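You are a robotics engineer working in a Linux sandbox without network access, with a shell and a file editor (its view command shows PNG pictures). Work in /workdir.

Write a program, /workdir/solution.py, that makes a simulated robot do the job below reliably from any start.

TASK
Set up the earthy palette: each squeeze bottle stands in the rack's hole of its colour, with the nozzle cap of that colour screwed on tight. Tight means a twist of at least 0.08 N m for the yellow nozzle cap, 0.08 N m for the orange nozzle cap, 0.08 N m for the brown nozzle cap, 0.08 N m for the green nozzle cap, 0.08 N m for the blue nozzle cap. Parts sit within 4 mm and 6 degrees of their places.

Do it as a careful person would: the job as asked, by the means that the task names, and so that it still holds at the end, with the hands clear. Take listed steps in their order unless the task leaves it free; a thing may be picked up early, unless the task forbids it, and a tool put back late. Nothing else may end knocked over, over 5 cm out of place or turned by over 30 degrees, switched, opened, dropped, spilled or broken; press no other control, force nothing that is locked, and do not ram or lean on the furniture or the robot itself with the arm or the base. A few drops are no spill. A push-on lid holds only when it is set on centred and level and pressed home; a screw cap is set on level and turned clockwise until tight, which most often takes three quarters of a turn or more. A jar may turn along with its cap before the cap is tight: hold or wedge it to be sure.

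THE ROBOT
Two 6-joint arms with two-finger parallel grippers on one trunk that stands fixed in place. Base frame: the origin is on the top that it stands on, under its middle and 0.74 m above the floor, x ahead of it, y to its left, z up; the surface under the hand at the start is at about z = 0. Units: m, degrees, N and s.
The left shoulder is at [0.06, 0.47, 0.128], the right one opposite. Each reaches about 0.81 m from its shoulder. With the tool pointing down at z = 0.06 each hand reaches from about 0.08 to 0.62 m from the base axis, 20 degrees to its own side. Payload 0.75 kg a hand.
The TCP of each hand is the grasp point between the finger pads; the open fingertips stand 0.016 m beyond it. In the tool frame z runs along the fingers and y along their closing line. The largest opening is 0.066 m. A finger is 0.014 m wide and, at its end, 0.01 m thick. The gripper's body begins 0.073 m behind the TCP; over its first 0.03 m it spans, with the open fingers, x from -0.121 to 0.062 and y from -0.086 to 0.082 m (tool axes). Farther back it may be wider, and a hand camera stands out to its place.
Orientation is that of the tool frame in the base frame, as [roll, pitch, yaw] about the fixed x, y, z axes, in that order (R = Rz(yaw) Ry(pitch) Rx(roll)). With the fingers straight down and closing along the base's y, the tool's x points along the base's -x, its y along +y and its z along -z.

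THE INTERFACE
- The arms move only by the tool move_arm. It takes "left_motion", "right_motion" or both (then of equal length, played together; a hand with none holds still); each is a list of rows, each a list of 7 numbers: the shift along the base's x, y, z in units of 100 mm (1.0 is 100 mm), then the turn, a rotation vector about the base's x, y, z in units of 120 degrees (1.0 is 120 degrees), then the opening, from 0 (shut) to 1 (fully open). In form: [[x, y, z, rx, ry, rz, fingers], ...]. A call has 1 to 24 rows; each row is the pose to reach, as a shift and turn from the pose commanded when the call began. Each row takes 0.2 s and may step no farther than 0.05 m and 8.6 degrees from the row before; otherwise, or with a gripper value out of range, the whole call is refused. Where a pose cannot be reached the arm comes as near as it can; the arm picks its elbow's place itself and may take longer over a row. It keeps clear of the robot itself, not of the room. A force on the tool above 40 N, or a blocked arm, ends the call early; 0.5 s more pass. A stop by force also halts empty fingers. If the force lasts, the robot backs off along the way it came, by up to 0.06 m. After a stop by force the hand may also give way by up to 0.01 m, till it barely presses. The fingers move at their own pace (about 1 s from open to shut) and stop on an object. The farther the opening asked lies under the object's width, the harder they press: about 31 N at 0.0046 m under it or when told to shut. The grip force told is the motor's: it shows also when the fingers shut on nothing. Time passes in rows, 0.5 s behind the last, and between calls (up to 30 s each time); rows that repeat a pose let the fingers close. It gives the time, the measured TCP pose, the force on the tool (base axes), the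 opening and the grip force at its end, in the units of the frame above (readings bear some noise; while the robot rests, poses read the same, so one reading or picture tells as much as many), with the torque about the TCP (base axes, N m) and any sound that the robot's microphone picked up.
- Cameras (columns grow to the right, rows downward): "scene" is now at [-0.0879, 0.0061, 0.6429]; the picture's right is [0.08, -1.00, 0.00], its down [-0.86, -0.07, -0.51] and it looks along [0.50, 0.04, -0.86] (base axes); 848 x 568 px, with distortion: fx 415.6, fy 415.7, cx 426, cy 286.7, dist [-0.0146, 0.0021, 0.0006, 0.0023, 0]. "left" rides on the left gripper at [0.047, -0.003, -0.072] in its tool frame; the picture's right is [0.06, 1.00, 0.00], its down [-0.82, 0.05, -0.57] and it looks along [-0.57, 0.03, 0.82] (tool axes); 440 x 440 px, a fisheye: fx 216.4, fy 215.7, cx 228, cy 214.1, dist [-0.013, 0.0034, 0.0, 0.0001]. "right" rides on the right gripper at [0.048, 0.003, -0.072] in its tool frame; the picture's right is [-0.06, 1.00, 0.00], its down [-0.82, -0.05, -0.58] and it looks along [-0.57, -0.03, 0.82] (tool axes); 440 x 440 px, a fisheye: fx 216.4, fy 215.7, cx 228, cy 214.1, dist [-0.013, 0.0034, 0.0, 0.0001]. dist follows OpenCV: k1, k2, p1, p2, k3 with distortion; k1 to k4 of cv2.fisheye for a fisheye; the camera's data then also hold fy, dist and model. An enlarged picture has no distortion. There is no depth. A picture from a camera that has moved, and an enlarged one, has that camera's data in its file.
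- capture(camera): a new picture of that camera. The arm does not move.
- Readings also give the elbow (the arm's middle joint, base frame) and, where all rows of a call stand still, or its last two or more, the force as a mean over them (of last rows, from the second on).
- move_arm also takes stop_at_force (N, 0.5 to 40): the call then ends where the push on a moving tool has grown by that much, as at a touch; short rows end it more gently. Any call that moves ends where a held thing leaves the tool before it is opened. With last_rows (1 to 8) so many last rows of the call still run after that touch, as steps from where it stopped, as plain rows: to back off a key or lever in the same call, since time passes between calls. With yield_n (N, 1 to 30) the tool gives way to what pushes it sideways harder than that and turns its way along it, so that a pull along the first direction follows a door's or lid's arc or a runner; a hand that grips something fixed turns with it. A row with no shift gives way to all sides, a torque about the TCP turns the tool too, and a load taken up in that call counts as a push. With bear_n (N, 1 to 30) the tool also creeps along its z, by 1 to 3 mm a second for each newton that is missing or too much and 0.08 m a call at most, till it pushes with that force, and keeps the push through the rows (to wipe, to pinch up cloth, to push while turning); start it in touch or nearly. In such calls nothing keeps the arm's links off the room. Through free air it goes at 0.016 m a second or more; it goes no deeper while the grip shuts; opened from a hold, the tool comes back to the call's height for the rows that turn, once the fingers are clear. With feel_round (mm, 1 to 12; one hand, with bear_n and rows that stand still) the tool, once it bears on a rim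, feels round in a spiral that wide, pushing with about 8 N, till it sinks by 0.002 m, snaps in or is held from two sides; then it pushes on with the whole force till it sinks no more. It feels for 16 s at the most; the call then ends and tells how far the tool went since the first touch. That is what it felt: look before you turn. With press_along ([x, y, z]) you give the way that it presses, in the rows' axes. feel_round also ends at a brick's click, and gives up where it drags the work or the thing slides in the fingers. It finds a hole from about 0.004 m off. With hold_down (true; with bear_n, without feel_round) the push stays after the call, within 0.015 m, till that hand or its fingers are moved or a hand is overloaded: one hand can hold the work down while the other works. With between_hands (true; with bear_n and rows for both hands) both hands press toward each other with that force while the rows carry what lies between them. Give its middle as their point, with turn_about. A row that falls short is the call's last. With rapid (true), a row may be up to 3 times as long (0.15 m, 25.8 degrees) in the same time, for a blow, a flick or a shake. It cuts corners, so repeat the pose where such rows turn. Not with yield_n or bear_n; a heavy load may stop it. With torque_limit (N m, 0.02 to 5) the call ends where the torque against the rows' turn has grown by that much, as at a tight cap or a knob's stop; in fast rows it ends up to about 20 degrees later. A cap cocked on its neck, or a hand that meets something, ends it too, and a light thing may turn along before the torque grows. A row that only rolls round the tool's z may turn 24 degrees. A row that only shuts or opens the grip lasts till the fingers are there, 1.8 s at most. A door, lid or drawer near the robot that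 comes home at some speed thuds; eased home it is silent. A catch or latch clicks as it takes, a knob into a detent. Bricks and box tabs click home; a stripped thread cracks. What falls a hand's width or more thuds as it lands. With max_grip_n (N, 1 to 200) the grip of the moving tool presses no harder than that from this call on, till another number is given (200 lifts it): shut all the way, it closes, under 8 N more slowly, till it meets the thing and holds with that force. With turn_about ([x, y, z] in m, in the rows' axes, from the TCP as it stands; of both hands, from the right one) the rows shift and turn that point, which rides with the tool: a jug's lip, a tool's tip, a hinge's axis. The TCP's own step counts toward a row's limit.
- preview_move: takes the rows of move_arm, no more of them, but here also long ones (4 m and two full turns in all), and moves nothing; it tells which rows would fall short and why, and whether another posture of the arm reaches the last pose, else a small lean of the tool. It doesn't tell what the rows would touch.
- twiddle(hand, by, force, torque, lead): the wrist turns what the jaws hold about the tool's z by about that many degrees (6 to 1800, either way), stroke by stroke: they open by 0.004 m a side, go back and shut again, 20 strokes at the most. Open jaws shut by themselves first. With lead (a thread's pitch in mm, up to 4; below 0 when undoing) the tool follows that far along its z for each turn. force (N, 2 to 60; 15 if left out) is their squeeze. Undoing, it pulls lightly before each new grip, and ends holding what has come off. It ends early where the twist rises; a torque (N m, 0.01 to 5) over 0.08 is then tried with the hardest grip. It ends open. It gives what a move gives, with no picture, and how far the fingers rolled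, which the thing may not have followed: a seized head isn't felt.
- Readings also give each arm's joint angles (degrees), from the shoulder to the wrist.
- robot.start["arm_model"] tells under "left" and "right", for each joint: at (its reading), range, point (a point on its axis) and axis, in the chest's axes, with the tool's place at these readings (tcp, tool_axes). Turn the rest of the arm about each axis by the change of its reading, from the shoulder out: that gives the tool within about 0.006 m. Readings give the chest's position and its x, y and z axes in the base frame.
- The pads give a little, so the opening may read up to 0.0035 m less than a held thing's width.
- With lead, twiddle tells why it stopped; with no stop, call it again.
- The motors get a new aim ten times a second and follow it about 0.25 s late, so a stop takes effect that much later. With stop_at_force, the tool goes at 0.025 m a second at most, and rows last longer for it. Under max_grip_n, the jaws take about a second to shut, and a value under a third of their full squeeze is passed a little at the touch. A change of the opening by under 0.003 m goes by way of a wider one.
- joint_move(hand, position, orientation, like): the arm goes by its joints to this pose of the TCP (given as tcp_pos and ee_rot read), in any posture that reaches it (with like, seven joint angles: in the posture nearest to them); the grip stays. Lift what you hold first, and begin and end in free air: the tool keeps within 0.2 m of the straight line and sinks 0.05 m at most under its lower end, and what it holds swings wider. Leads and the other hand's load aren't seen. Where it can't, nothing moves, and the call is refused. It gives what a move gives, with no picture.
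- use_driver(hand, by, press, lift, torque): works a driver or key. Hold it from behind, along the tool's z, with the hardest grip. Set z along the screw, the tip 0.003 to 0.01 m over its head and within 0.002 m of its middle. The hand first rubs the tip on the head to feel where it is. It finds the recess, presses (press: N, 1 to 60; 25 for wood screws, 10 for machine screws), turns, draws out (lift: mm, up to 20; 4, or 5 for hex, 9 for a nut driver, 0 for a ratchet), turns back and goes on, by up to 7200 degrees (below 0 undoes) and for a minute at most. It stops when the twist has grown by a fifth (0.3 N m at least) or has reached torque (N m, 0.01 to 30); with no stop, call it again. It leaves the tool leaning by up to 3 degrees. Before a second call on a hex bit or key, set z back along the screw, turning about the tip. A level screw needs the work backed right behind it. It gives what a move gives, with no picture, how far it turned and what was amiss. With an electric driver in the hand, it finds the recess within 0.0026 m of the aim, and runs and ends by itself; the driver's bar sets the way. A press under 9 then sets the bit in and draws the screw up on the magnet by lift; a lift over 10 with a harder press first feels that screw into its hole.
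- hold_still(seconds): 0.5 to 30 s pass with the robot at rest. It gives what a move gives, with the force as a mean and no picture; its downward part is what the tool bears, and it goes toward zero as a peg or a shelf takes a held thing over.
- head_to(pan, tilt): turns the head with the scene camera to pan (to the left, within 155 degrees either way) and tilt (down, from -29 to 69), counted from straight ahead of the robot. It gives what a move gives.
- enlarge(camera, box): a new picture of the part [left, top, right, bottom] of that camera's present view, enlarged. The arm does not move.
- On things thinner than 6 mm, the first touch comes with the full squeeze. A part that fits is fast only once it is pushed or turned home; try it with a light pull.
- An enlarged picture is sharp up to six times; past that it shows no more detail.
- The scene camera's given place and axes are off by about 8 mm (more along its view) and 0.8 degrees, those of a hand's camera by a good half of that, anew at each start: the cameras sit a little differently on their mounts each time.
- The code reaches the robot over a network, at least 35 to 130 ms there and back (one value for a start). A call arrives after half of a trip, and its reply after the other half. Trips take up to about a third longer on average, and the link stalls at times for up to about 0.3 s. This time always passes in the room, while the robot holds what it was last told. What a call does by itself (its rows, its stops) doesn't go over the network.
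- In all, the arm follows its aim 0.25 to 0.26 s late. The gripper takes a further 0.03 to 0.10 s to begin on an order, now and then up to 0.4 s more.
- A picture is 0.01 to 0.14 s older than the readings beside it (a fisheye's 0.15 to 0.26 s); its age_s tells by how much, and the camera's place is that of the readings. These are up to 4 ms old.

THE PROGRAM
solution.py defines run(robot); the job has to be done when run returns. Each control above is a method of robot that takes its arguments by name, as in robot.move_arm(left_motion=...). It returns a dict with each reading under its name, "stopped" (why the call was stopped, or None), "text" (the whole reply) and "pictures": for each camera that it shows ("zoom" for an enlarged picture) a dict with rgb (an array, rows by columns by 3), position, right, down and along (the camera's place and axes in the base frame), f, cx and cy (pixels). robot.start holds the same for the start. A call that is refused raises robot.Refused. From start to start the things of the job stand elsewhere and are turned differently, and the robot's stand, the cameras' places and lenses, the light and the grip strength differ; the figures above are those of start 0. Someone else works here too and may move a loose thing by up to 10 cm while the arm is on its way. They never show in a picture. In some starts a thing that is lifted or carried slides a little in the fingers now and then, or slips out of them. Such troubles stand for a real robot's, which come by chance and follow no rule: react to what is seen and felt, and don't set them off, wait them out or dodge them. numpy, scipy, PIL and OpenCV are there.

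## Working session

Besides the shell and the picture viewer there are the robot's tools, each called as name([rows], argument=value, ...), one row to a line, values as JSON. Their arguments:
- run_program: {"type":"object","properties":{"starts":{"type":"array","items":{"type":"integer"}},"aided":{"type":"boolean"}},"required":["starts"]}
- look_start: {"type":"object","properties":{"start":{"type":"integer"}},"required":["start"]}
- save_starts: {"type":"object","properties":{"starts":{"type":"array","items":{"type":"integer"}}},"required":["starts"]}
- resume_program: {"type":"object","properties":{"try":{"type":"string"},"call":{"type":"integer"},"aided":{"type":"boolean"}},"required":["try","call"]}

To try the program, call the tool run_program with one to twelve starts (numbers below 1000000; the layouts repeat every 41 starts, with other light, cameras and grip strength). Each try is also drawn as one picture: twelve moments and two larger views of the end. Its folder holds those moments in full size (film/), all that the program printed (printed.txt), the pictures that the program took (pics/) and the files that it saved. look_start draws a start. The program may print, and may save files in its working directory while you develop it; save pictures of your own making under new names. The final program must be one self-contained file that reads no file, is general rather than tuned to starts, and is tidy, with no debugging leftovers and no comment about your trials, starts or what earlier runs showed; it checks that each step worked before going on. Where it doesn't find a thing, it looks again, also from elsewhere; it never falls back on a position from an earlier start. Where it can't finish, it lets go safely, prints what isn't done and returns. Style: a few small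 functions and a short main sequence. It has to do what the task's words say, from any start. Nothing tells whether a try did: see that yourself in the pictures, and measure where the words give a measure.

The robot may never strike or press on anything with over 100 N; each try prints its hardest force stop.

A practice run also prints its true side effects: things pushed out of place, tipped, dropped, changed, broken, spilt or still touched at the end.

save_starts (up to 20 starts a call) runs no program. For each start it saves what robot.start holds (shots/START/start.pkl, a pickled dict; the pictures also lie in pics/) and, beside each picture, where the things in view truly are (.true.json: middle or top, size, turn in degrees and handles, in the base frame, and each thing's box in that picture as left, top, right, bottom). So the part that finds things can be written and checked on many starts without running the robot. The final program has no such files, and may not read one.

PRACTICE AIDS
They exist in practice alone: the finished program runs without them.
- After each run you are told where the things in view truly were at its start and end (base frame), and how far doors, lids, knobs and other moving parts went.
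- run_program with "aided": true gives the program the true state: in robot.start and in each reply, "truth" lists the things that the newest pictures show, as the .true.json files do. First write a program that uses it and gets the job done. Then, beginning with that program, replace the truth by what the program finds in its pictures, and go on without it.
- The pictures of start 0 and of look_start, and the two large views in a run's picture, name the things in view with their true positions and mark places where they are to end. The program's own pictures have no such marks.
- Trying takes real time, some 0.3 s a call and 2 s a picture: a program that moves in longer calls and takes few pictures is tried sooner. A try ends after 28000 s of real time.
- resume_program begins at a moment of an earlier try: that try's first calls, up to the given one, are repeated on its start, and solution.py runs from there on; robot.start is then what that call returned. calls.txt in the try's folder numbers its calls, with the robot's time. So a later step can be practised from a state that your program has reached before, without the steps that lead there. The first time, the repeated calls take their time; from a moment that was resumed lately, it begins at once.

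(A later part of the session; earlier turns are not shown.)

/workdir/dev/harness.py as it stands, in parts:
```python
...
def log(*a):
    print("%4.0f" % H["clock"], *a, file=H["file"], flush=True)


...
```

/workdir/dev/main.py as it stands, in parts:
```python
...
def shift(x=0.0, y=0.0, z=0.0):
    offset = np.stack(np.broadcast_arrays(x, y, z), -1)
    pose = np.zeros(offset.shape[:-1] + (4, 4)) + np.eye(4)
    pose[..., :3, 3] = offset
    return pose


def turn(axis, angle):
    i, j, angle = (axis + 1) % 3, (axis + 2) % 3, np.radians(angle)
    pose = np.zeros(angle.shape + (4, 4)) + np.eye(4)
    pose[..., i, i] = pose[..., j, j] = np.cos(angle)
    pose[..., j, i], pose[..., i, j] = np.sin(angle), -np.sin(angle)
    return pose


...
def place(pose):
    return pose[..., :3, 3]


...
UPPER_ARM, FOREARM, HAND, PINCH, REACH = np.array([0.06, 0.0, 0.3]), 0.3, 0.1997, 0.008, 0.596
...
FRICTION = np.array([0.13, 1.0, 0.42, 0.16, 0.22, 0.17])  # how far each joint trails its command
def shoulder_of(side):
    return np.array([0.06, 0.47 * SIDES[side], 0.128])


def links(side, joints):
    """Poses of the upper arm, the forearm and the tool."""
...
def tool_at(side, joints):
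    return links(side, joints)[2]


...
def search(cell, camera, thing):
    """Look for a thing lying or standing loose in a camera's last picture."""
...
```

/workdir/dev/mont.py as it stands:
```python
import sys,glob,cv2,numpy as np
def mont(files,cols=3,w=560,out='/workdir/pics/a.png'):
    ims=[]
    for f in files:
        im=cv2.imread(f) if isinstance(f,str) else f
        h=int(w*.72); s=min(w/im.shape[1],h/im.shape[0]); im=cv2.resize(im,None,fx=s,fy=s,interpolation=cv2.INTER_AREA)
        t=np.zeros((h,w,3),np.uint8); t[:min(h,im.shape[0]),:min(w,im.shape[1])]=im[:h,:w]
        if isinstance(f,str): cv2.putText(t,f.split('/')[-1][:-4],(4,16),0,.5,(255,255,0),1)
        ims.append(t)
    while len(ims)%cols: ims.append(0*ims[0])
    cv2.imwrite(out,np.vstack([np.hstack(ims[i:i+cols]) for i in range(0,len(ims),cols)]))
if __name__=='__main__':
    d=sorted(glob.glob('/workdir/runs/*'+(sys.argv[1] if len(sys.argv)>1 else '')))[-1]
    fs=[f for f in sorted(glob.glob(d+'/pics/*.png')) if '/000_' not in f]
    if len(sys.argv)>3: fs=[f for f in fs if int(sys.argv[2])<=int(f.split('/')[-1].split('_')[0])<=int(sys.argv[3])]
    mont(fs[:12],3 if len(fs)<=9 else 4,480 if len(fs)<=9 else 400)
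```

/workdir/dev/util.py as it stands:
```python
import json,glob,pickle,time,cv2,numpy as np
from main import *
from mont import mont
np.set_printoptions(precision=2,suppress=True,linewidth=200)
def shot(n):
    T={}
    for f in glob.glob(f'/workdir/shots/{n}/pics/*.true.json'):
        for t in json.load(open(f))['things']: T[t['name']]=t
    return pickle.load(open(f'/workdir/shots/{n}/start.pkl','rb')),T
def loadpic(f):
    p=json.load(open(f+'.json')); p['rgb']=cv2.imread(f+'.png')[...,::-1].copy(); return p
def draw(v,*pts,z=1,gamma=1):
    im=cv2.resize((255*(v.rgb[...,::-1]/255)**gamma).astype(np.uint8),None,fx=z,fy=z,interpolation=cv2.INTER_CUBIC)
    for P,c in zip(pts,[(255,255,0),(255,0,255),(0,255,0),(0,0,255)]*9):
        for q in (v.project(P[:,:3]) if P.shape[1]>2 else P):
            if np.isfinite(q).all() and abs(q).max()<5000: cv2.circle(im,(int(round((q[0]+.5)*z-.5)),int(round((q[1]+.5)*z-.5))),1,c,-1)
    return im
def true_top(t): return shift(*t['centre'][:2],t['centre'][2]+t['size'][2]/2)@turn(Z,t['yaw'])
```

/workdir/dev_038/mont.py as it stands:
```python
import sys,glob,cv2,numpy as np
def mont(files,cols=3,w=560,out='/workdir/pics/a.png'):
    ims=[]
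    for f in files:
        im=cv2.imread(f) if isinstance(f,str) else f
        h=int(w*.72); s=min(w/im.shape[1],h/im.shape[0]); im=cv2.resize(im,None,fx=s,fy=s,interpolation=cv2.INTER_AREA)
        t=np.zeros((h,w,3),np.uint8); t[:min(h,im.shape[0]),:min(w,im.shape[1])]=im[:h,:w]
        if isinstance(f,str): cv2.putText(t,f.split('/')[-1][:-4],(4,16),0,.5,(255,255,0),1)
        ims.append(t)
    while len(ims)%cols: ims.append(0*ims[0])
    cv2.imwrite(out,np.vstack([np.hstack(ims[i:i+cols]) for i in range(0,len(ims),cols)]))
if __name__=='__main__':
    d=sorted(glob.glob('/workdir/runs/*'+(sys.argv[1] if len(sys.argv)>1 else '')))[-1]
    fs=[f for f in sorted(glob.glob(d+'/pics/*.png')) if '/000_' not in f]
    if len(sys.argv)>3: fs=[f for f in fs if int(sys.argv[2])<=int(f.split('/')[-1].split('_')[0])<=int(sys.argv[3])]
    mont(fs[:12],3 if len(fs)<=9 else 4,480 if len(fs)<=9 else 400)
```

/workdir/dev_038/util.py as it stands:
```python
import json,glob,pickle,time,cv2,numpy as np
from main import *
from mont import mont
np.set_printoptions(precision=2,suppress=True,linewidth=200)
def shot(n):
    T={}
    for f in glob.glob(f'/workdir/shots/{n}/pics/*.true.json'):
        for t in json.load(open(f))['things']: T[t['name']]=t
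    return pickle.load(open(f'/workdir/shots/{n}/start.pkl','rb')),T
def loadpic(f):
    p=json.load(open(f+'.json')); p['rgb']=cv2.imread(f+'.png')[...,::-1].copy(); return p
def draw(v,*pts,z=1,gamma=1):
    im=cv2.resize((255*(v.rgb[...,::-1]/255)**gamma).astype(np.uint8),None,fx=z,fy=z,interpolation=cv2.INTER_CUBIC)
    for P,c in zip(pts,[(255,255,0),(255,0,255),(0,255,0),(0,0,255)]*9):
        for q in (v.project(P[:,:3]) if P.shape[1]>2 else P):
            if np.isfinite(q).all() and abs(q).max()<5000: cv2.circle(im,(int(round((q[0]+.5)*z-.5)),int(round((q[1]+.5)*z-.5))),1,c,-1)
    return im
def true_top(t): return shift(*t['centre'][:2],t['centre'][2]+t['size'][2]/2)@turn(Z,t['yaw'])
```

run_program(starts=[55,42,43,45,46,48,49,50,53,56], aided=true)

```text
start 55: the program ran to its end; ended at 1136 s after 569 calls; force stops 0; side effects: none; picture: runs/040_start55/film.png
truly, at the start (base frame, m): paint bottle rack middle [0.34, 0.142, 0.031], turned -75.0 degrees; yellow squeeze bottle middle [0.398, 0.485, 0.02], turned 179.0 degrees; orange squeeze bottle middle [0.315, 0.364, 0.065], turned -173.0 degrees; brown squeeze bottle middle [0.465, 0.192, 0.065], turned -67.0 degrees; green squeeze bottle middle [0.172, 0.196, 0.051], turned -172.0 degrees; blue squeeze bottle middle [0.27, 0.496, 0.02], turned 1.0 degrees; yellow nozzle cap middle [0.425, -0.067, 0.037], turned 92.0 degrees; orange nozzle cap middle [0.218, -0.06, 0.037], turned -68.0 degrees; brown nozzle cap middle [0.348, -0.382, 0.011], turned 74.0 degrees; green nozzle cap middle [0.412, -0.372, 0.011], turned -164.0 degrees; blue nozzle cap middle [0.311, -0.371, 0.014], turned -1.0 degrees; bottle work board middle [0.359, 0.048, 0.007], turned -90.0 degrees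; palette leaflet middle [0.627, 0.048, 0.133], turned -90.0 degrees
truly, at the end (base frame, m): paint bottle rack middle [0.339, 0.143, 0.031], turned -75.0 degrees; yellow squeeze bottle middle [0.314, 0.269, 0.073], turned -104.0 degrees; orange squeeze bottle middle [0.329, 0.207, 0.073], turned 135.0 degrees; brown squeeze bottle middle [0.346, 0.146, 0.073], turned -110.0 degrees; green squeeze bottle middle [0.361, 0.083, 0.073], turned -155.0 degrees; blue squeeze bottle middle [0.379, 0.022, 0.073], turned -116.0 degrees; yellow nozzle cap middle [0.314, 0.269, 0.133], turned 124.0 degrees; orange nozzle cap middle [0.329, 0.207, 0.133], turned -67.0 degrees; brown nozzle cap middle [0.346, 0.146, 0.133], turned 61.0 degrees; green nozzle cap middle [0.361, 0.083, 0.133], turned -97.0 degrees; blue nozzle cap middle [0.379, 0.022, 0.133], turned 178.0 degrees
Setback: the blue cap lies otherwise than expected
Done.

start 42: the program ran to its end; ended at 975 s after 530 calls; force stops 0; side effects: none; picture: runs/040_start42/film.png
truly, at the start (base frame, m): paint bottle rack middle [0.302, -0.002, 0.031], turned -90.0 degrees; yellow squeeze bottle middle [0.389, 0.017, 0.065], turned -164.0 degrees; orange squeeze bottle middle [0.358, 0.434, 0.02], turned 0.0 degrees; brown squeeze bottle middle [0.123, 0.088, 0.051], turned -10.0 degrees; green squeeze bottle middle [0.385, 0.279, 0.065], turned 162.0 degrees; blue squeeze bottle middle [0.228, 0.399, 0.051], turned -131.0 degrees; yellow nozzle cap middle [0.197, -0.164, 0.037], turned -136.0 degrees; orange nozzle cap middle [0.415, -0.133, 0.037], turned 65.0 degrees; brown nozzle cap middle [0.18, -0.076, 0.037], turned 101.0 degrees; green nozzle cap middle [0.361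, -0.199, 0.037], turned 125.0 degrees; blue nozzle cap middle [0.241, -0.347, 0.037], turned -143.0 degrees; bottle work board middle [0.309, -0.002, 0.007], turned -90.0 degrees; palette leaflet middle [0.578, -0.025, 0.133], turned -91.0 degrees
truly, at the end (base frame, m): paint bottle rack middle [0.302, -0.003, 0.031], turned -90.0 degrees; yellow squeeze bottle middle [0.308, 0.126, 0.073], turned 145.0 degrees; orange squeeze bottle middle [0.31, 0.061, 0.073], turned -167.0 degrees; brown squeeze bottle middle [0.308, -0.002, 0.073], turned -1.0 degrees; green squeeze bottle middle [0.309, -0.067, 0.073], turned 163.0 degrees; blue squeeze bottle middle [0.309, -0.132, 0.073], turned 163.0 degrees; yellow nozzle cap middle [0.308, 0.126, 0.133], turned -46.0 degrees; orange nozzle cap middle [0.31, 0.061, 0.133], turned 177.0 degrees; brown nozzle cap middle [0.308, -0.002, 0.133], turned 61.0 degrees; green nozzle cap middle [0.309, -0.067, 0.133], turned 155.0 degrees; blue nozzle cap middle [0.309, -0.132, 0.133], turned -143.0 degrees
Setback: something is in the way of the left hand
Done.

start 43: the program ran to its end; ended at 889 s after 503 calls; force stops 0; side effects: none; picture: runs/040_start43/film.png
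truly, at the start (base frame, m): paint bottle rack middle [0.244, 0.144, 0.031], turned 178.0 degrees; yellow squeeze bottle middle [0.445, 0.042, 0.065], turned 101.0 degrees; orange squeeze bottle middle [0.361, 0.331, 0.065], turned -48.0 degrees; brown squeeze bottle middle [0.19, 0.373, 0.065], turned 96.0 degrees; green squeeze bottle middle [0.46, 0.332, 0.065], turned 62.0 degrees; blue squeeze bottle middle [0.56, 0.397, 0.02], turned 91.0 degrees; yellow nozzle cap middle [0.276, 0.041, 0.037], turned 65.0 degrees; orange nozzle cap middle [0.214, -0.002, 0.037], turned 30.0 degrees; brown nozzle cap middle [0.351, -0.327, 0.037], turned 120.0 degrees; green nozzle cap middle [0.212, -0.223, 0.037], turned 73.0 degrees; blue nozzle cap middle [0.209, -0.094, 0.037], turned -70.0 degrees; bottle work board middle [0.342, 0.039, 0.007], turned -89.0 degrees; palette leaflet middle [0.625, 0.039, 0.133], turned -90.0 degrees
truly, at the end (base frame, m): paint bottle rack middle [0.243, 0.144, 0.031], turned 177.0 degrees; yellow squeeze bottle middle [0.371, 0.131, 0.073], turned -41.0 degrees; orange squeeze bottle middle [0.307, 0.134, 0.073], turned -134.0 degrees; brown squeeze bottle middle [0.243, 0.137, 0.073], turned 59.0 degrees; green squeeze bottle middle [0.179, 0.141, 0.073], turned -31.0 degrees; blue squeeze bottle middle [0.116, 0.144, 0.073], turned 77.0 degrees; yellow nozzle cap middle [0.371, 0.131, 0.133], turned 50.0 degrees; orange nozzle cap middle [0.307, 0.134, 0.133], turned -1.0 degrees; brown nozzle cap middle [0.243, 0.137, 0.133], turned 145.0 degrees; green nozzle cap middle [0.179, 0.141, 0.133], turned 7.0 degrees; blue nozzle cap middle [0.116, 0.144, 0.133], turned 175.0 degrees
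Done.

start 45: the program ran to its end; ended at 1029 s after 532 calls; force stops 0; side effects: none; picture: runs/040_start45/film.png
truly, at the start (base frame, m): paint bottle rack middle [0.278, -0.04, 0.031], turned 104.0 degrees; yellow squeeze bottle middle [0.14, 0.117, 0.065], turned -61.0 degrees; orange squeeze bottle middle [0.385, 0.208, 0.065], turned 68.0 degrees; brown squeeze bottle middle [0.501, 0.366, 0.02], turned 92.0 degrees; green squeeze bottle middle [0.256, 0.416, 0.051], turned -102.0 degrees; blue squeeze bottle middle [0.164, 0.376, 0.051], turned -21.0 degrees; yellow nozzle cap middle [0.299, -0.441, 0.011], turned 25.0 degrees; orange nozzle cap middle [0.201, -0.354, 0.037], turned -2.0 degrees; brown nozzle cap middle [0.433, -0.337, 0.037], turned -33.0 degrees; green nozzle cap middle [0.317, -0.325, 0.037], turned -60.0 degrees; blue nozzle cap middle [0.195, -0.297, 0.037], turned 175.0 degrees; bottle work board middle [0.287, -0.014, 0.007], turned -89.0 degrees; palette leaflet middle [0.573, -0.032, 0.133], turned -90.0 degrees
truly, at the end (base frame, m): paint bottle rack middle [0.278, -0.04, 0.031], turned 104.0 degrees; yellow squeeze bottle middle [0.302, -0.166, 0.073], turned -80.0 degrees; orange squeeze bottle middle [0.287, -0.103, 0.073], turned 82.0 degrees; brown squeeze bottle middle [0.271, -0.042, 0.073], turned -67.0 degrees; green squeeze bottle middle [0.255, 0.021, 0.073], turned 172.0 degrees; blue squeeze bottle middle [0.241, 0.083, 0.073], turned -62.0 degrees; yellow nozzle cap middle [0.302, -0.166, 0.133], turned 112.0 degrees; orange nozzle cap middle [0.287, -0.103, 0.133], turned -1.0 degrees; brown nozzle cap middle [0.271, -0.042, 0.133], turned -7.0 degrees; green nozzle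 cap middle [0.255, 0.021, 0.133], turned -115.0 degrees; blue nozzle cap middle [0.241, 0.083, 0.133], turned -45.0 degrees
Done.

start 46: the program ran to its end; ended at 987 s after 533 calls; force stops 0; side effects: none; picture: runs/040_start46/film.png
truly, at the start (base frame, m): paint bottle rack middle [0.244, 0.006, 0.031], turned -91.0 degrees; yellow squeeze bottle middle [0.449, 0.309, 0.051], turned 96.0 degrees; orange squeeze bottle middle [0.341, 0.152, 0.065], turned 75.0 degrees; brown squeeze bottle middle [0.117, 0.035, 0.065], turned 59.0 degrees; green squeeze bottle middle [0.116, 0.126, 0.065], turned -161.0 degrees; blue squeeze bottle middle [0.346, 0.218, 0.065], turned 1.0 degrees; yellow nozzle cap middle [0.362, -0.122, 0.037], turned 53.0 degrees; orange nozzle cap middle [0.365, -0.309, 0.037], turned 96.0 degrees; brown nozzle cap middle [0.391, -0.014, 0.037], turned 166.0 degrees; green nozzle cap middle [0.102, -0.203, 0.037], turned -87.0 degrees; blue nozzle cap middle [0.131, -0.115, 0.037], turned -175.0 degrees; palette leaflet middle [0.525, 0.047, 0.133], turned -89.0 degrees; bottle work board middle [0.251, 0.006, 0.007], turned -91.0 degrees
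truly, at the end (base frame, m): paint bottle rack middle [0.245, 0.006, 0.031], turned -91.0 degrees; yellow squeeze bottle middle [0.252, 0.134, 0.073], turned 58.0 degrees; orange squeeze bottle middle [0.251, 0.071, 0.073], turned 31.0 degrees; brown squeeze bottle middle [0.252, 0.007, 0.073], turned 53.0 degrees; green squeeze bottle middle [0.251, -0.058, 0.073], turned 175.0 degrees; blue squeeze bottle middle [0.251, -0.121, 0.073], turned -110.0 degrees; yellow nozzle cap middle [0.252, 0.134, 0.133], turned 107.0 degrees; orange nozzle cap middle [0.251, 0.071, 0.133], turned -105.0 degrees; brown nozzle cap middle [0.252, 0.007, 0.133], turned -135.0 degrees; green nozzle cap middle [0.251, -0.058, 0.133], turned -141.0 degrees; blue nozzle cap middle [0.251, -0.121, 0.133], turned 92.0 degrees; palette leaflet middle [0.525, 0.047, 0.133], turned -89.0 degrees
Done.

start 48: the program ran to its end; ended at 869 s after 488 calls; force stops 0; side effects: none; picture: runs/040_start48/film.png
truly, at the start (base frame, m): paint bottle rack middle [0.308, -0.033, 0.031], turned -112.0 degrees; yellow squeeze bottle middle [0.275, 0.18, 0.065], turned -71.0 degrees; orange squeeze bottle middle [0.265, 0.291, 0.065], turned 162.0 degrees; brown squeeze bottle middle [0.182, 0.302, 0.065], turned -10.0 degrees; green squeeze bottle middle [0.357, 0.365, 0.051], turned 73.0 degrees; blue squeeze bottle middle [0.077, 0.204, 0.051], turned 89.0 degrees; yellow nozzle cap middle [0.305, -0.456, 0.023], turned -14.0 degrees; orange nozzle cap middle [0.272, -0.406, 0.037], turned 88.0 degrees; brown nozzle cap middle [0.17, -0.064, 0.037], turned 82.0 degrees; green nozzle cap middle [0.386, -0.413, 0.037], turned -111.0 degrees; blue nozzle cap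 middle [0.109, -0.165, 0.037], turned -11.0 degrees; palette leaflet middle [0.534, -0.065, 0.133], turned -91.0 degrees; bottle work board middle [0.259, -0.052, 0.007], turned -90.0 degrees
truly, at the end (base frame, m): paint bottle rack middle [0.307, -0.033, 0.031], turned -112.0 degrees; yellow squeeze bottle middle [0.362, 0.082, 0.073], turned -71.0 degrees; orange squeeze bottle middle [0.337, 0.025, 0.073], turned 131.0 degrees; brown squeeze bottle middle [0.315, -0.037, 0.073], turned -12.0 degrees; green squeeze bottle middle [0.291, -0.096, 0.073], turned 50.0 degrees; blue squeeze bottle middle [0.267, -0.156, 0.073], turned 60.0 degrees; yellow nozzle cap middle [0.362, 0.082, 0.133], turned 112.0 degrees; orange nozzle cap middle [0.337, 0.025, 0.133], turned 148.0 degrees; brown nozzle cap middle [0.315, -0.037, 0.133], turned -5.0 degrees; green nozzle cap middle [0.291, -0.096, 0.133], turned -87.0 degrees; blue nozzle cap middle [0.267, -0.156, 0.133], turned -71.0 degrees; palette leaflet middle [0.534, -0.065, 0.133], turned -91.0 degrees
Done.

start 49: the program ran to its end; ended at 1102 s after 604 calls; force stops 0; side effects: none; picture: runs/040_start49/film.png
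truly, at the start (base frame, m): paint bottle rack middle [0.295, 0.017, 0.031], turned 46.0 degrees; yellow squeeze bottle middle [0.122, 0.222, 0.02], turned -88.0 degrees; orange squeeze bottle middle [0.542, 0.329, 0.051], turned 76.0 degrees; brown squeeze bottle middle [0.436, 0.207, 0.065], turned 44.0 degrees; green squeeze bottle middle [0.273, 0.211, 0.065], turned 33.0 degrees; blue squeeze bottle middle [0.227, 0.361, 0.065], turned -163.0 degrees; yellow nozzle cap middle [0.264, -0.373, 0.011], turned -6.0 degrees; orange nozzle cap middle [0.484, -0.213, 0.037], turned 11.0 degrees; brown nozzle cap middle [0.152, -0.282, 0.011], turned -148.0 degrees; green nozzle cap middle [0.537, -0.252, 0.023], turned -115.0 degrees; blue nozzle cap middle [0.429, -0.31, 0.037], turned 91.0 degrees; bottle work board middle [0.359, 0.048, 0.007], turned -90.0 degrees; palette leaflet middle [0.627, 0.048, 0.133], turned -90.0 degrees
truly, at the end (base frame, m): paint bottle rack middle [0.294, 0.017, 0.031], turned 46.0 degrees; yellow squeeze bottle middle [0.201, -0.072, 0.073], turned -145.0 degrees; orange squeeze bottle middle [0.245, -0.026, 0.073], turned 54.0 degrees; brown squeeze bottle middle [0.289, 0.021, 0.073], turned 44.0 degrees; green squeeze bottle middle [0.334, 0.069, 0.073], turned 32.0 degrees; blue squeeze bottle middle [0.377, 0.114, 0.073], turned 117.0 degrees; yellow nozzle cap middle [0.201, -0.072, 0.133], turned -107.0 degrees; orange nozzle cap middle [0.245, -0.026, 0.133], turned 24.0 degrees; brown nozzle cap middle [0.289, 0.021, 0.133], turned -159.0 degrees; green nozzle cap middle [0.334, 0.069, 0.133], turned -28.0 degrees; blue nozzle cap middle [0.377, 0.114, 0.133], turned 69.0 degrees
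Setback: the left arm was stopped: stopped in row 6 (left hand): the held thing left the tool; the commanded pose is now the measured one
Setback: there is no free way for the left arm
Done.

start 50: the program ran to its end; ended at 1068 s after 594 calls; force stops 0; side effects: none; picture: runs/040_start50/film.png
truly, at the start (base frame, m): paint bottle rack middle [0.291, -0.008, 0.031], turned -89.0 degrees; yellow squeeze bottle middle [0.448, 0.353, 0.065], turned 150.0 degrees; orange squeeze bottle middle [0.358, 0.21, 0.065], turned -144.0 degrees; brown squeeze bottle middle [0.414, 0.035, 0.065], turned 31.0 degrees; green squeeze bottle middle [0.051, 0.175, 0.02], turned -85.0 degrees; blue squeeze bottle middle [0.28, 0.321, 0.065], turned 3.0 degrees; yellow nozzle cap middle [0.274, -0.229, 0.037], turned -80.0 degrees; orange nozzle cap middle [0.421, -0.04, 0.037], turned -39.0 degrees; brown nozzle cap middle [0.174, -0.214, 0.037], turned -153.0 degrees; green nozzle cap middle [0.381, -0.096, 0.037], turned 89.0 degrees; blue nozzle cap middle [0.151, -0.028, 0.037], turned -88.0 degrees; bottle work board middle [0.298, -0.008, 0.007], turned -89.0 degrees; palette leaflet middle [0.587, 0.043, 0.133], turned -90.0 degrees
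truly, at the end (base frame, m): paint bottle rack middle [0.291, -0.011, 0.031], turned -90.0 degrees; yellow squeeze bottle middle [0.298, 0.117, 0.073], turned 71.0 degrees; orange squeeze bottle middle [0.296, 0.053, 0.073], turned 168.0 degrees; brown squeeze bottle middle [0.299, -0.011, 0.073], turned 41.0 degrees; green squeeze bottle middle [0.299, -0.075, 0.073], turned -113.0 degrees; blue squeeze bottle middle [0.3, -0.139, 0.073], turned 33.0 degrees; yellow nozzle cap middle [0.298, 0.117, 0.133], turned -170.0 degrees; orange nozzle cap middle [0.296, 0.053, 0.133], turned -28.0 degrees; brown nozzle cap middle [0.299, -0.011, 0.133], turned -167.0 degrees; green nozzle cap middle [0.299, -0.075, 0.133], turned 55.0 degrees; blue nozzle cap middle [0.3, -0.139, 0.133], turned -48.0 degrees
Setback: the left arm was stopped: stopped in row 6 (left hand): the held thing left the tool; the commanded pose is now the measured one
Setback: the right arm was stopped: stopped in row 2 (right hand): the held thing left the tool; the commanded pose is now the measured one
Done.

start 53: the program ran to its end; ended at 1027 s after 564 calls; force stops 0; side effects: none; picture: runs/040_start53/film.png
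truly, at the start (base frame, m): paint bottle rack middle [0.331, -0.01, 0.031], turned -89.0 degrees; yellow squeeze bottle middle [0.371, 0.354, 0.065], turned -113.0 degrees; orange squeeze bottle middle [0.212, 0.107, 0.065], turned 5.0 degrees; brown squeeze bottle middle [0.46, 0.047, 0.065], turned -113.0 degrees; green squeeze bottle middle [0.365, 0.445, 0.02], turned -1.0 degrees; blue squeeze bottle middle [0.234, 0.263, 0.065], turned 66.0 degrees; yellow nozzle cap middle [0.238, -0.125, 0.037], turned 12.0 degrees; orange nozzle cap middle [0.313, -0.342, 0.037], turned -176.0 degrees; brown nozzle cap middle [0.378, -0.346, 0.037], turned 7.0 degrees; green nozzle cap middle [0.408, -0.178, 0.037], turned -49.0 degrees; blue nozzle cap middle [0.191, -0.056, 0.037], turned -4.0 degrees; bottle work board middle [0.338, -0.009, 0.007], turned -89.0 degrees; palette leaflet middle [0.634, -0.152, 0.133], turned -91.0 degrees
truly, at the end (base frame, m): paint bottle rack middle [0.33, -0.01, 0.031], turned -89.0 degrees; yellow squeeze bottle middle [0.335, 0.119, 0.073], turned -162.0 degrees; orange squeeze bottle middle [0.335, 0.055, 0.073], turned 4.0 degrees; brown squeeze bottle middle [0.336, -0.011, 0.073], turned 178.0 degrees; green squeeze bottle middle [0.339, -0.075, 0.073], turned 61.0 degrees; blue squeeze bottle middle [0.339, -0.138, 0.073], turned -25.0 degrees; yellow nozzle cap middle [0.335, 0.119, 0.133], turned -33.0 degrees; orange nozzle cap middle [0.335, 0.055, 0.133], turned -90.0 degrees; brown nozzle cap middle [0.336, -0.011, 0.133], turned -61.0 degrees; green nozzle cap middle [0.339, -0.075, 0.133], turned -32.0 degrees; blue nozzle cap middle [0.339, -0.138, 0.133], turned -54.0 degrees; palette leaflet middle [0.634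, -0.152, 0.133], turned -91.0 degrees; folded yellow t-shirt middle [0.209, 0.739, 0.031], turned -89.0 degrees
Setback: something is in the way of the left hand
Setback: something is in the way of the left hand
Done.

start 56: the program ran to its end; ended at 817 s after 508 calls; force stops 0; side effects: none; picture: runs/040_start56/film.png
truly, at the start (base frame, m): paint bottle rack middle [0.294, -0.021, 0.031], turned -91.0 degrees; yellow squeeze bottle middle [0.344, 0.29, 0.065], turned -134.0 degrees; orange squeeze bottle middle [0.153, 0.223, 0.065], turned -176.0 degrees; brown squeeze bottle middle [0.406, 0.087, 0.065], turned -61.0 degrees; green squeeze bottle middle [0.197, 0.4, 0.051], turned 36.0 degrees; blue squeeze bottle middle [0.161, 0.131, 0.065], turned -8.0 degrees; yellow nozzle cap middle [0.439, -0.037, 0.037], turned 60.0 degrees; orange nozzle cap middle [0.316, -0.312, 0.037], turned -153.0 degrees; brown nozzle cap middle [0.428, -0.215, 0.037], turned 148.0 degrees; green nozzle cap middle [0.162, -0.204, 0.037], turned 66.0 degrees; blue nozzle cap middle [0.212, -0.359, 0.037], turned 37.0 degrees; bottle work board middle [0.301, -0.021, 0.007], turned -91.0 degrees; palette leaflet middle [0.577, -0.002, 0.133], turned -90.0 degrees
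truly, at the end (base frame, m): paint bottle rack middle [0.294, -0.021, 0.031], turned -91.0 degrees; yellow squeeze bottle middle [0.304, 0.106, 0.073], turned -178.0 degrees; orange squeeze bottle middle [0.302, 0.044, 0.073], turned 162.0 degrees; brown squeeze bottle middle [0.3, -0.02, 0.073], turned -83.0 degrees; green squeeze bottle middle [0.301, -0.085, 0.073], turned 166.0 degrees; blue squeeze bottle middle [0.299, -0.148, 0.073], turned -19.0 degrees; yellow nozzle cap middle [0.304, 0.106, 0.133], turned 132.0 degrees; orange nozzle cap middle [0.302, 0.044, 0.133], turned -122.0 degrees; brown nozzle cap middle [0.3, -0.02, 0.133], turned 151.0 degrees; green nozzle cap middle [0.301, -0.085, 0.133], turned 30.0 degrees; blue nozzle cap middle [0.299, -0.148, 0.133], turned 37.0 degrees
Done.
```

```bash
cd /workdir/runs; python - <<'EOF'
import glob,re,numpy as np
sh={'B':[],'C':[]}
for f in sorted(glob.glob('040*/log.txt')):
    L=open(f).read().split('\n')
    for i,l in enumerate(L):
        m=re.search(r'in place \w\w(\w) ([\d.]+)',l)
        if m and 'TIGHTEN' not in L[i-1] and i>30 and ('sink True' in L[i-1] or 'sink True' in L[i-2] or 'sink True' in L[i-3]): sh[m[1]].append(float(m[2]))
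        if 'in the way' in l or 'no free way' in l:
            t=float(l.split()[0]); print('==',f[:11]); print('\n'.join(x[:110] for x in L[i-3:i+5] if 'RECOVER' not in x))
            if 'in the way' in l:
                for x in open(f[:-7]+'trace.txt'):
                    if t-7<float(x.split()[1])<t+.6: print('      ',x[:130].rstrip())
for k,v in sh.items(): print(k,len(v),np.percentile(v,[0,5,25,50,100]))
EOF
```

```text
== 040_start42
 229 MOVE blB left cost 5.9 home lean 0 tilts [30. 30.] real 386
 239   locate blB [-0.3 -0.1  0.4] tilt 0/0 v030
 255    hold [ 1.2 -0.1  0.3] tilt 3/3 pinch [-0.7  1.4  8.5] [-29.    0.1 -49.4] True v031
 265 SETBACK something is in the way of the left hand
 273 MOVE blB left cost 3.8 [190.  15.  14.] lean 0 tilts [-1. 30.] real 468
 283    hold [0.8 0.2 0.4] tilt 2/1 pinch [ 0.3  0.8 11.1] [-27.    0.1 -50.6] True v032
 299 MOVE blB right cost 2.3 home lean 0 tilts [10. 10.] real 509
       113 259.0 l 2 [ 306.7 -131.1  148.9] q [68.5 42.2 46.1 -2.9 60.3  3.7] F [13.7, -34.9, 4.0] T [0.41, 0.04, 0.04] w 38.9
       114 260.0 l 2 [ 305.3 -128.5  146. ] q [68.5 41.7 47.5 -2.8 59.8  3.7] F [12.7, -34.8, 3.3] T [0.29, 0.04, -0.03] w 38.9
       115 261.6 l 4 [ 305.  -129.5  125.8] q [68.5 41.6 51.7 -2.8 55.2  4.2] F [5.8, -16.0, 3.8] T [0.33, 0.22, 0.04] w 38.9
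       116 262.7 l 2 [ 304.3 -126.4  113.3] q [68.4 41.6 53.8 -2.9 53.8  3.7] F [5.9, -14.2, 4.6] T [0.3, 0.23, 0.05] w 38.9
       117 263.9 l 2 [ 305.7 -126.7  120.1] q [68.3 41.6 52.5 -2.9 55.1  3.8] F [-9.1, 23.8, -7.7] T [-0.25, -0.2, -0.03] w 38.9
       118 264.8 l 1 [ 306.1 -127.6  122.3] q [68.3 41.6 52.2 -2.9 55.1  4.1] F [-10.3, 27.9, -7.2] T [-0.3, -0.08, -0.03] w 38.9
== 040_start49
 299    in place orB 0.66 v037
 299 MOVE yeB left cost 5.9 home lean 0 tilts [48.5 40. ] real 529
 306   locate yeB [ 3.2  3.8 -0.6] tilt 89/90 v038
 314 SETBACK there is no free way for the left arm
 326 MOVE yeB left cost 4.4 [130.   0.   0.] lean 0 tilts [-1. 40.] real 581
 336    hold [ 0.1  3.  -0. ] tilt 1/1 pinch [ 1.8 -0.1 10.1] [ 35.7   0.1 -44.8] True v039
 350 MOVE yeB right cost 2.3 home lean 0 tilts [0. 0.] real 622
== 040_start53
 249 MOVE blB left cost 6.1 home lean 0 tilts [40. 40.] real 467
 258   locate blB [2.8 0.2 0.9] tilt 0/0 v034
 274    hold [ 1.4 -1.9  0.3] tilt 2/1 pinch [-2.6 -0.4  8.7] [-37.4  -0.4 -43.4] True v035
 282 SETBACK something is in the way of the left hand
 291 MOVE blB left cost 4.3 [130.   0.   0.] lean 0 tilts [-1. 40.] real 529
 303    hold [ 0.4 -0.9  1.6] tilt 1/2 pinch [-1.9  0.5  8.5] [-36.9  -0.2 -43.9] True v036
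 319 MOVE blB right cost 2.2 home lean 0 tilts [0. 0.] real 581
       131 277.0 l 3 [ 336.4 -132.7  133.2] q [66.  40.4 55.2 -2.8 45.7 -0.1] F [12.0, -26.8, 0.7] T [0.42, 0.12, 0.04] w 39.0
       132 278.1 l 2 [ 336.3 -134.3  139. ] q [66.  40.3 54.4 -2.7 46.2  0. ] F [-0.6, 1.1, -8.9] T [-0.38, -0.24, 0.02] w 39.0
       133 279.5 l 4 [ 335.6 -133.1  115.6] q [65.9 40.3 59.3 -2.6 40.7 -0.1] F [1.1, -3.3, 5.0] T [0.45, 0.12, 0.03] w 39.0
       134 280.4 l 1 [ 336.2 -133.5  112.8] q [65.9 40.7 58.8 -2.6 41.  -0.1] F [-9.5, 22.3, -3.8] T [-0.34, -0.23, 0.0] w 39.0
       135 281.4 l 1 [ 336.2 -134.   112.4] q [65.9 40.8 58.8 -2.3 40.9 -0.7] F [-4.3, 7.5, 0.7] T [-0.01, -0.06, -0.01] w 39.0
       136 282.2 l 1 [ 336.8 -131.2  106.3] q [65.8 40.8 59.7 -2.4 40.5 -0.7] F [3.1, -7.1, 4.0] T [0.44, 0.25, 0.04] w 39.0
== 040_start53
 360 MOVE grB left cost 7.8 home lean 0 tilts [29.9 60. ] real 646
 368   locate grB [ 1.7  0.6 -1.2] tilt 89/90 v040
 385    hold [ 1.7 -1.2  1.2] tilt 2/1 pinch [-0.2  0.1  5.9] [-50.4   0.5 -27.3] True v041
 393 SETBACK something is in the way of the left hand
 400 MOVE grB left cost 5.8 [130.   0.   0.] lean 0 tilts [-1. 60.] real 707
 411    hold [-0.  -1.8  2.2] tilt 3/3 pinch [-0.7 -0.1  7.1] [-50.3   0.8 -27.3] True v042
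 425 MOVE grB right cost 2.3 home lean 0 tilts [0. 0.] real 737
       189 388.6 l 2 [336.2 -77.7 151.3] q [ 79.7  43.5  59.6 -67.3  71.1  94.1] F [-0.6, -3.3, 4.1] T [0.2, 0.09, 0.41] w 39.0
       190 389.9 l 3 [335.6 -79.3 121.4] q [ 79.8  45.7  61.4 -68.6  69.7  98.1] F [0.0, -3.9, 3.3] T [0.19, 0.06, 0.46] w 39.0
       191 391.0 l 2 [335.5 -79.4 120.8] q [ 79.8  45.7  61.6 -68.8  69.5  98.2] F [2.2, -12.6, -4.7] T [0.07, -0.05, 0.3] w 39.0
       192 391.8 l 1 [334.8 -79.6 119.9] q [ 79.9  45.6  61.8 -68.8  69.4  98.2] F [4.2, -22.2, -4.2] T [0.16, 0.03, 0.44] w 39.0
       193 392.7 l 1 [335.2 -77.9 117.7] q [ 79.9  45.6  62.5 -69.3  69.3  98.4] F [4.4, -24.6, -4.6] T [0.12, 0.07, 0.36] w 39.0
B 30 [0.61   0.6245 0.65   0.66   0.71  ]
C 50 [0.72  0.778 0.83  0.85  0.97 ]
```

```bash
cd /workdir/dev; cat > t38.py <<'EOF'
from util import *
import sys
def load(f):
    out=[]; h=open(f,'rb')
    while True:
        try: out.append(pickle.load(h))
        except EOFError: return out
def levers(side,q):
    u,f,t=links(side,q); s=shoulder_of(side); d=turn(Z,q[0])[:3,0]
    return (place(f)-s)@d,(place(t@shift(z=-HAND))-s)@d,(place(t@shift(z=-.1))-s)@d
D=[]
for d in sorted(sum([glob.glob('/workdir/runs/%s_*'%r) for r in sys.argv[1:]],[])):
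    M=load(d+'/moves.bin'); prev={}
    for m in M:
        D.append(dict(m,run=d[14:],start=m['route'][0]))
pickle.dump(D,open('moves_all.pkl','wb'))
for j in (1,2):
  print('joint',j)
  for key in sorted({(m['run'],m['side']) for m in D})[:14]:
    S=[m for m in D if (m['run'],m['side'])==key and m['learning']>0]
    rows=[];ys=[]
    for m in S:
        r=m['route'][:,j]; mv=m['reading'][j]-r[0]
        if abs(m['lag'][j])>.99*FRICTION[j] and abs(mv)>.5 and np.sign(mv)==np.sign(m['lag'][j]):
            e,w,t=levers(m['side'],m['reading']); s=np.sign(mv); L=t if j==1 else t-e
            rows.append([1,e if j==1 else w-e,L,s,s*(L-.3)]); ys.append(m['command'][j]-m['reading'][j])
    A=np.array(rows); y=np.array(ys); c=np.linalg.lstsq(A,y,rcond=None)[0]
    print(key,len(y),c,'res %.3f'%np.std(y-A@c))
EOF
OMP_NUM_THREADS=1 python t38.py 040 039
```

```text
joint 1
('039_start105', 'left') 59 [ 0.32 -0.17 -3.74  0.83  2.27] res 0.158
('039_start105', 'right') 57 [ 0.51  0.23 -4.39  0.83  2.49] res 0.126
('039_start140', 'left') 51 [-0.01 -1.14 -2.59  0.91  2.  ] res 0.149
('039_start140', 'right') 90 [ 0.23  0.62 -3.49  0.79  1.96] res 0.136
('039_start47', 'left') 63 [-0.18 -2.07 -1.76  0.9   1.69] res 0.269
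('039_start47', 'right') 52 [-0.3  -3.21 -1.07  0.82  1.56] res 0.193
('039_start52', 'left') 50 [ 0.09 -1.57 -2.67  0.86  1.85] res 0.159
('039_start52', 'right') 60 [-0.42 -3.23 -0.87  0.86  1.48] res 0.198
('039_start55', 'left') 52 [-0.25 -3.03 -1.46  0.89  1.8 ] res 0.140
('039_start55', 'right') 7 [-1.45 -0.68  0.66  0.67  2.73] res 0.098
('039_start60', 'left') 133 [-0.58 -2.76 -0.56  0.82  1.6 ] res 0.205
('039_start60', 'right') 33 [-0.21 -0.17 -2.24  0.71  1.57] res 0.216
('039_start63', 'left') 47 [-0.05 -0.32 -2.71  0.78  1.79] res 0.189
('039_start63', 'right') 81 [-0.39 -2.97 -1.19  0.95  1.53] res 0.201
joint 2
('039_start105', 'left') 68 [-0.34  0.86 -0.92  0.54  0.99] res 0.217
('039_start105', 'right') 70 [-1.55  4.91 -0.12  0.3  -0.27] res 0.236
('039_start140', 'left') 61 [ 0.24 -1.56 -0.73  0.45  0.44] res 0.226
('039_start140', 'right') 106 [-0.23 -3.92  3.08  0.42 -1.39] res 0.234
('039_start47', 'left') 79 [-0.45 -1.49  1.35  0.46 -0.76] res 0.439
('039_start47', 'right') 69 [ 0.43 -5.4   2.29  0.36 -0.62] res 0.437
('039_start52', 'left') 66 [-0.58 -3.69  4.6   0.46 -3.38] res 0.284
('039_start52', 'right') 71 [-0.97  3.66 -1.36  0.51 -0.68] res 0.258
('039_start55', 'left') 59 [ 0.6  -3.94  0.55  0.39 -0.3 ] res 0.287
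('039_start55', 'right') 7 [  84.48 -285.96    0.34    0.86    7.92] res 0.055
('039_start60', 'left') 129 [-1.04  2.57 -0.5   0.47 -0.84] res 0.269
('039_start60', 'right') 34 [ 1.87  1.01 -8.16  0.51  5.66] res 0.311
('039_start63', 'left') 60 [ 0.19 -2.83  0.79  0.38  1.95] res 0.343
('039_start63', 'right') 92 [-0.45  0.71 -0.1   0.43  0.41] res 0.360
```

```bash
cd /workdir/dev; cat > t39.py <<'EOF'
from util import *
import sys
def load(f):
    out=[]; h=open(f,'rb')
    while True:
        try: out.append(pickle.load(h))
        except EOFError: return out
D=[m for r in sys.argv[1:] for d in glob.glob('/workdir/runs/%s_*'%r) for m in load(d+'/moves.bin')]
R=[]
for m in D:
    if m['learning']!=.5: continue
    t=tool_at(m['side'],m['reading']); L=norm((place(t@shift(z=-.1))-shoulder_of(m['side']))[:2])
    g=tool_at(m['side'],m['route'][-1]); dist=norm(place(g)-place(tool_at(m['side'],m['route'][0])))
    R.append([L,dist*1000,norm(place(g)-place(t))*1000,*((m['route'][-1]-m['reading'])*np.sign(m['route'][-1]-m['route'][0]))[1:3],*abs(m['route'][-1]-m['route'][0])[1:3]])
R=np.array(R); print(len(D),len(R))
for name,sel in (('long',R[:,1]>8),('short',R[:,1]<=8)):
  for lo in (.1,.2,.3,.4,.45,.5):
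    hi={.1:.2,.2:.3,.3:.4,.4:.45,.45:.5,.5:.7}[lo]; k=sel&(R[:,0]>=lo)&(R[:,0]<hi)
    ks=k&(R[:,5]>.15); ke=k&(R[:,6]>.15)
    if k.sum()>3: print(name,lo,k.sum(),'miss',np.percentile(R[k,2],[50,90,99]),'short by: shoulder %.2f±%.2f elbow %.2f±%.2f'%(R[ks,3].mean(),R[ks,3].std(),R[ke,4].mean(),R[ke,4].std()))
EOF
OMP_NUM_THREADS=1 python t39.py 038 039 040
```

```text
8525 4302
long 0.1 21 miss [1.99 3.28 3.8 ] short by: shoulder -0.47±0.27 elbow 0.02±0.19
long 0.2 164 miss [2.04 3.61 4.54] short by: shoulder -0.32±0.28 elbow -0.02±0.24
long 0.3 368 miss [1.33 2.51 4.2 ] short by: shoulder -0.06±0.22 elbow 0.02±0.24
long 0.4 297 miss [1.56 2.65 3.68] short by: shoulder 0.09±0.23 elbow 0.05±0.29
long 0.45 427 miss [1.88 3.5  5.7 ] short by: shoulder 0.17±0.29 elbow 0.09±0.38
long 0.5 375 miss [2.52 5.84 8.56] short by: shoulder 0.26±0.41 elbow 0.06±0.59
short 0.1 17 miss [1.51 2.56 2.88] short by: shoulder -0.42±0.30 elbow 0.10±0.16
short 0.2 127 miss [1.38 2.5  3.6 ] short by: shoulder -0.14±0.24 elbow 0.04±0.18
short 0.3 352 miss [1.19 2.21 3.61] short by: shoulder -0.03±0.20 elbow 0.08±0.18
short 0.4 446 miss [1.16 2.09 3.07] short by: shoulder 0.08±0.17 elbow 0.07±0.22
short 0.45 793 miss [1.37 2.76 4.26] short by: shoulder 0.15±0.19 elbow 0.07±0.27
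short 0.5 915 miss [1.73 3.68 6.71] short by: shoulder 0.21±0.24 elbow 0.05±0.43
```

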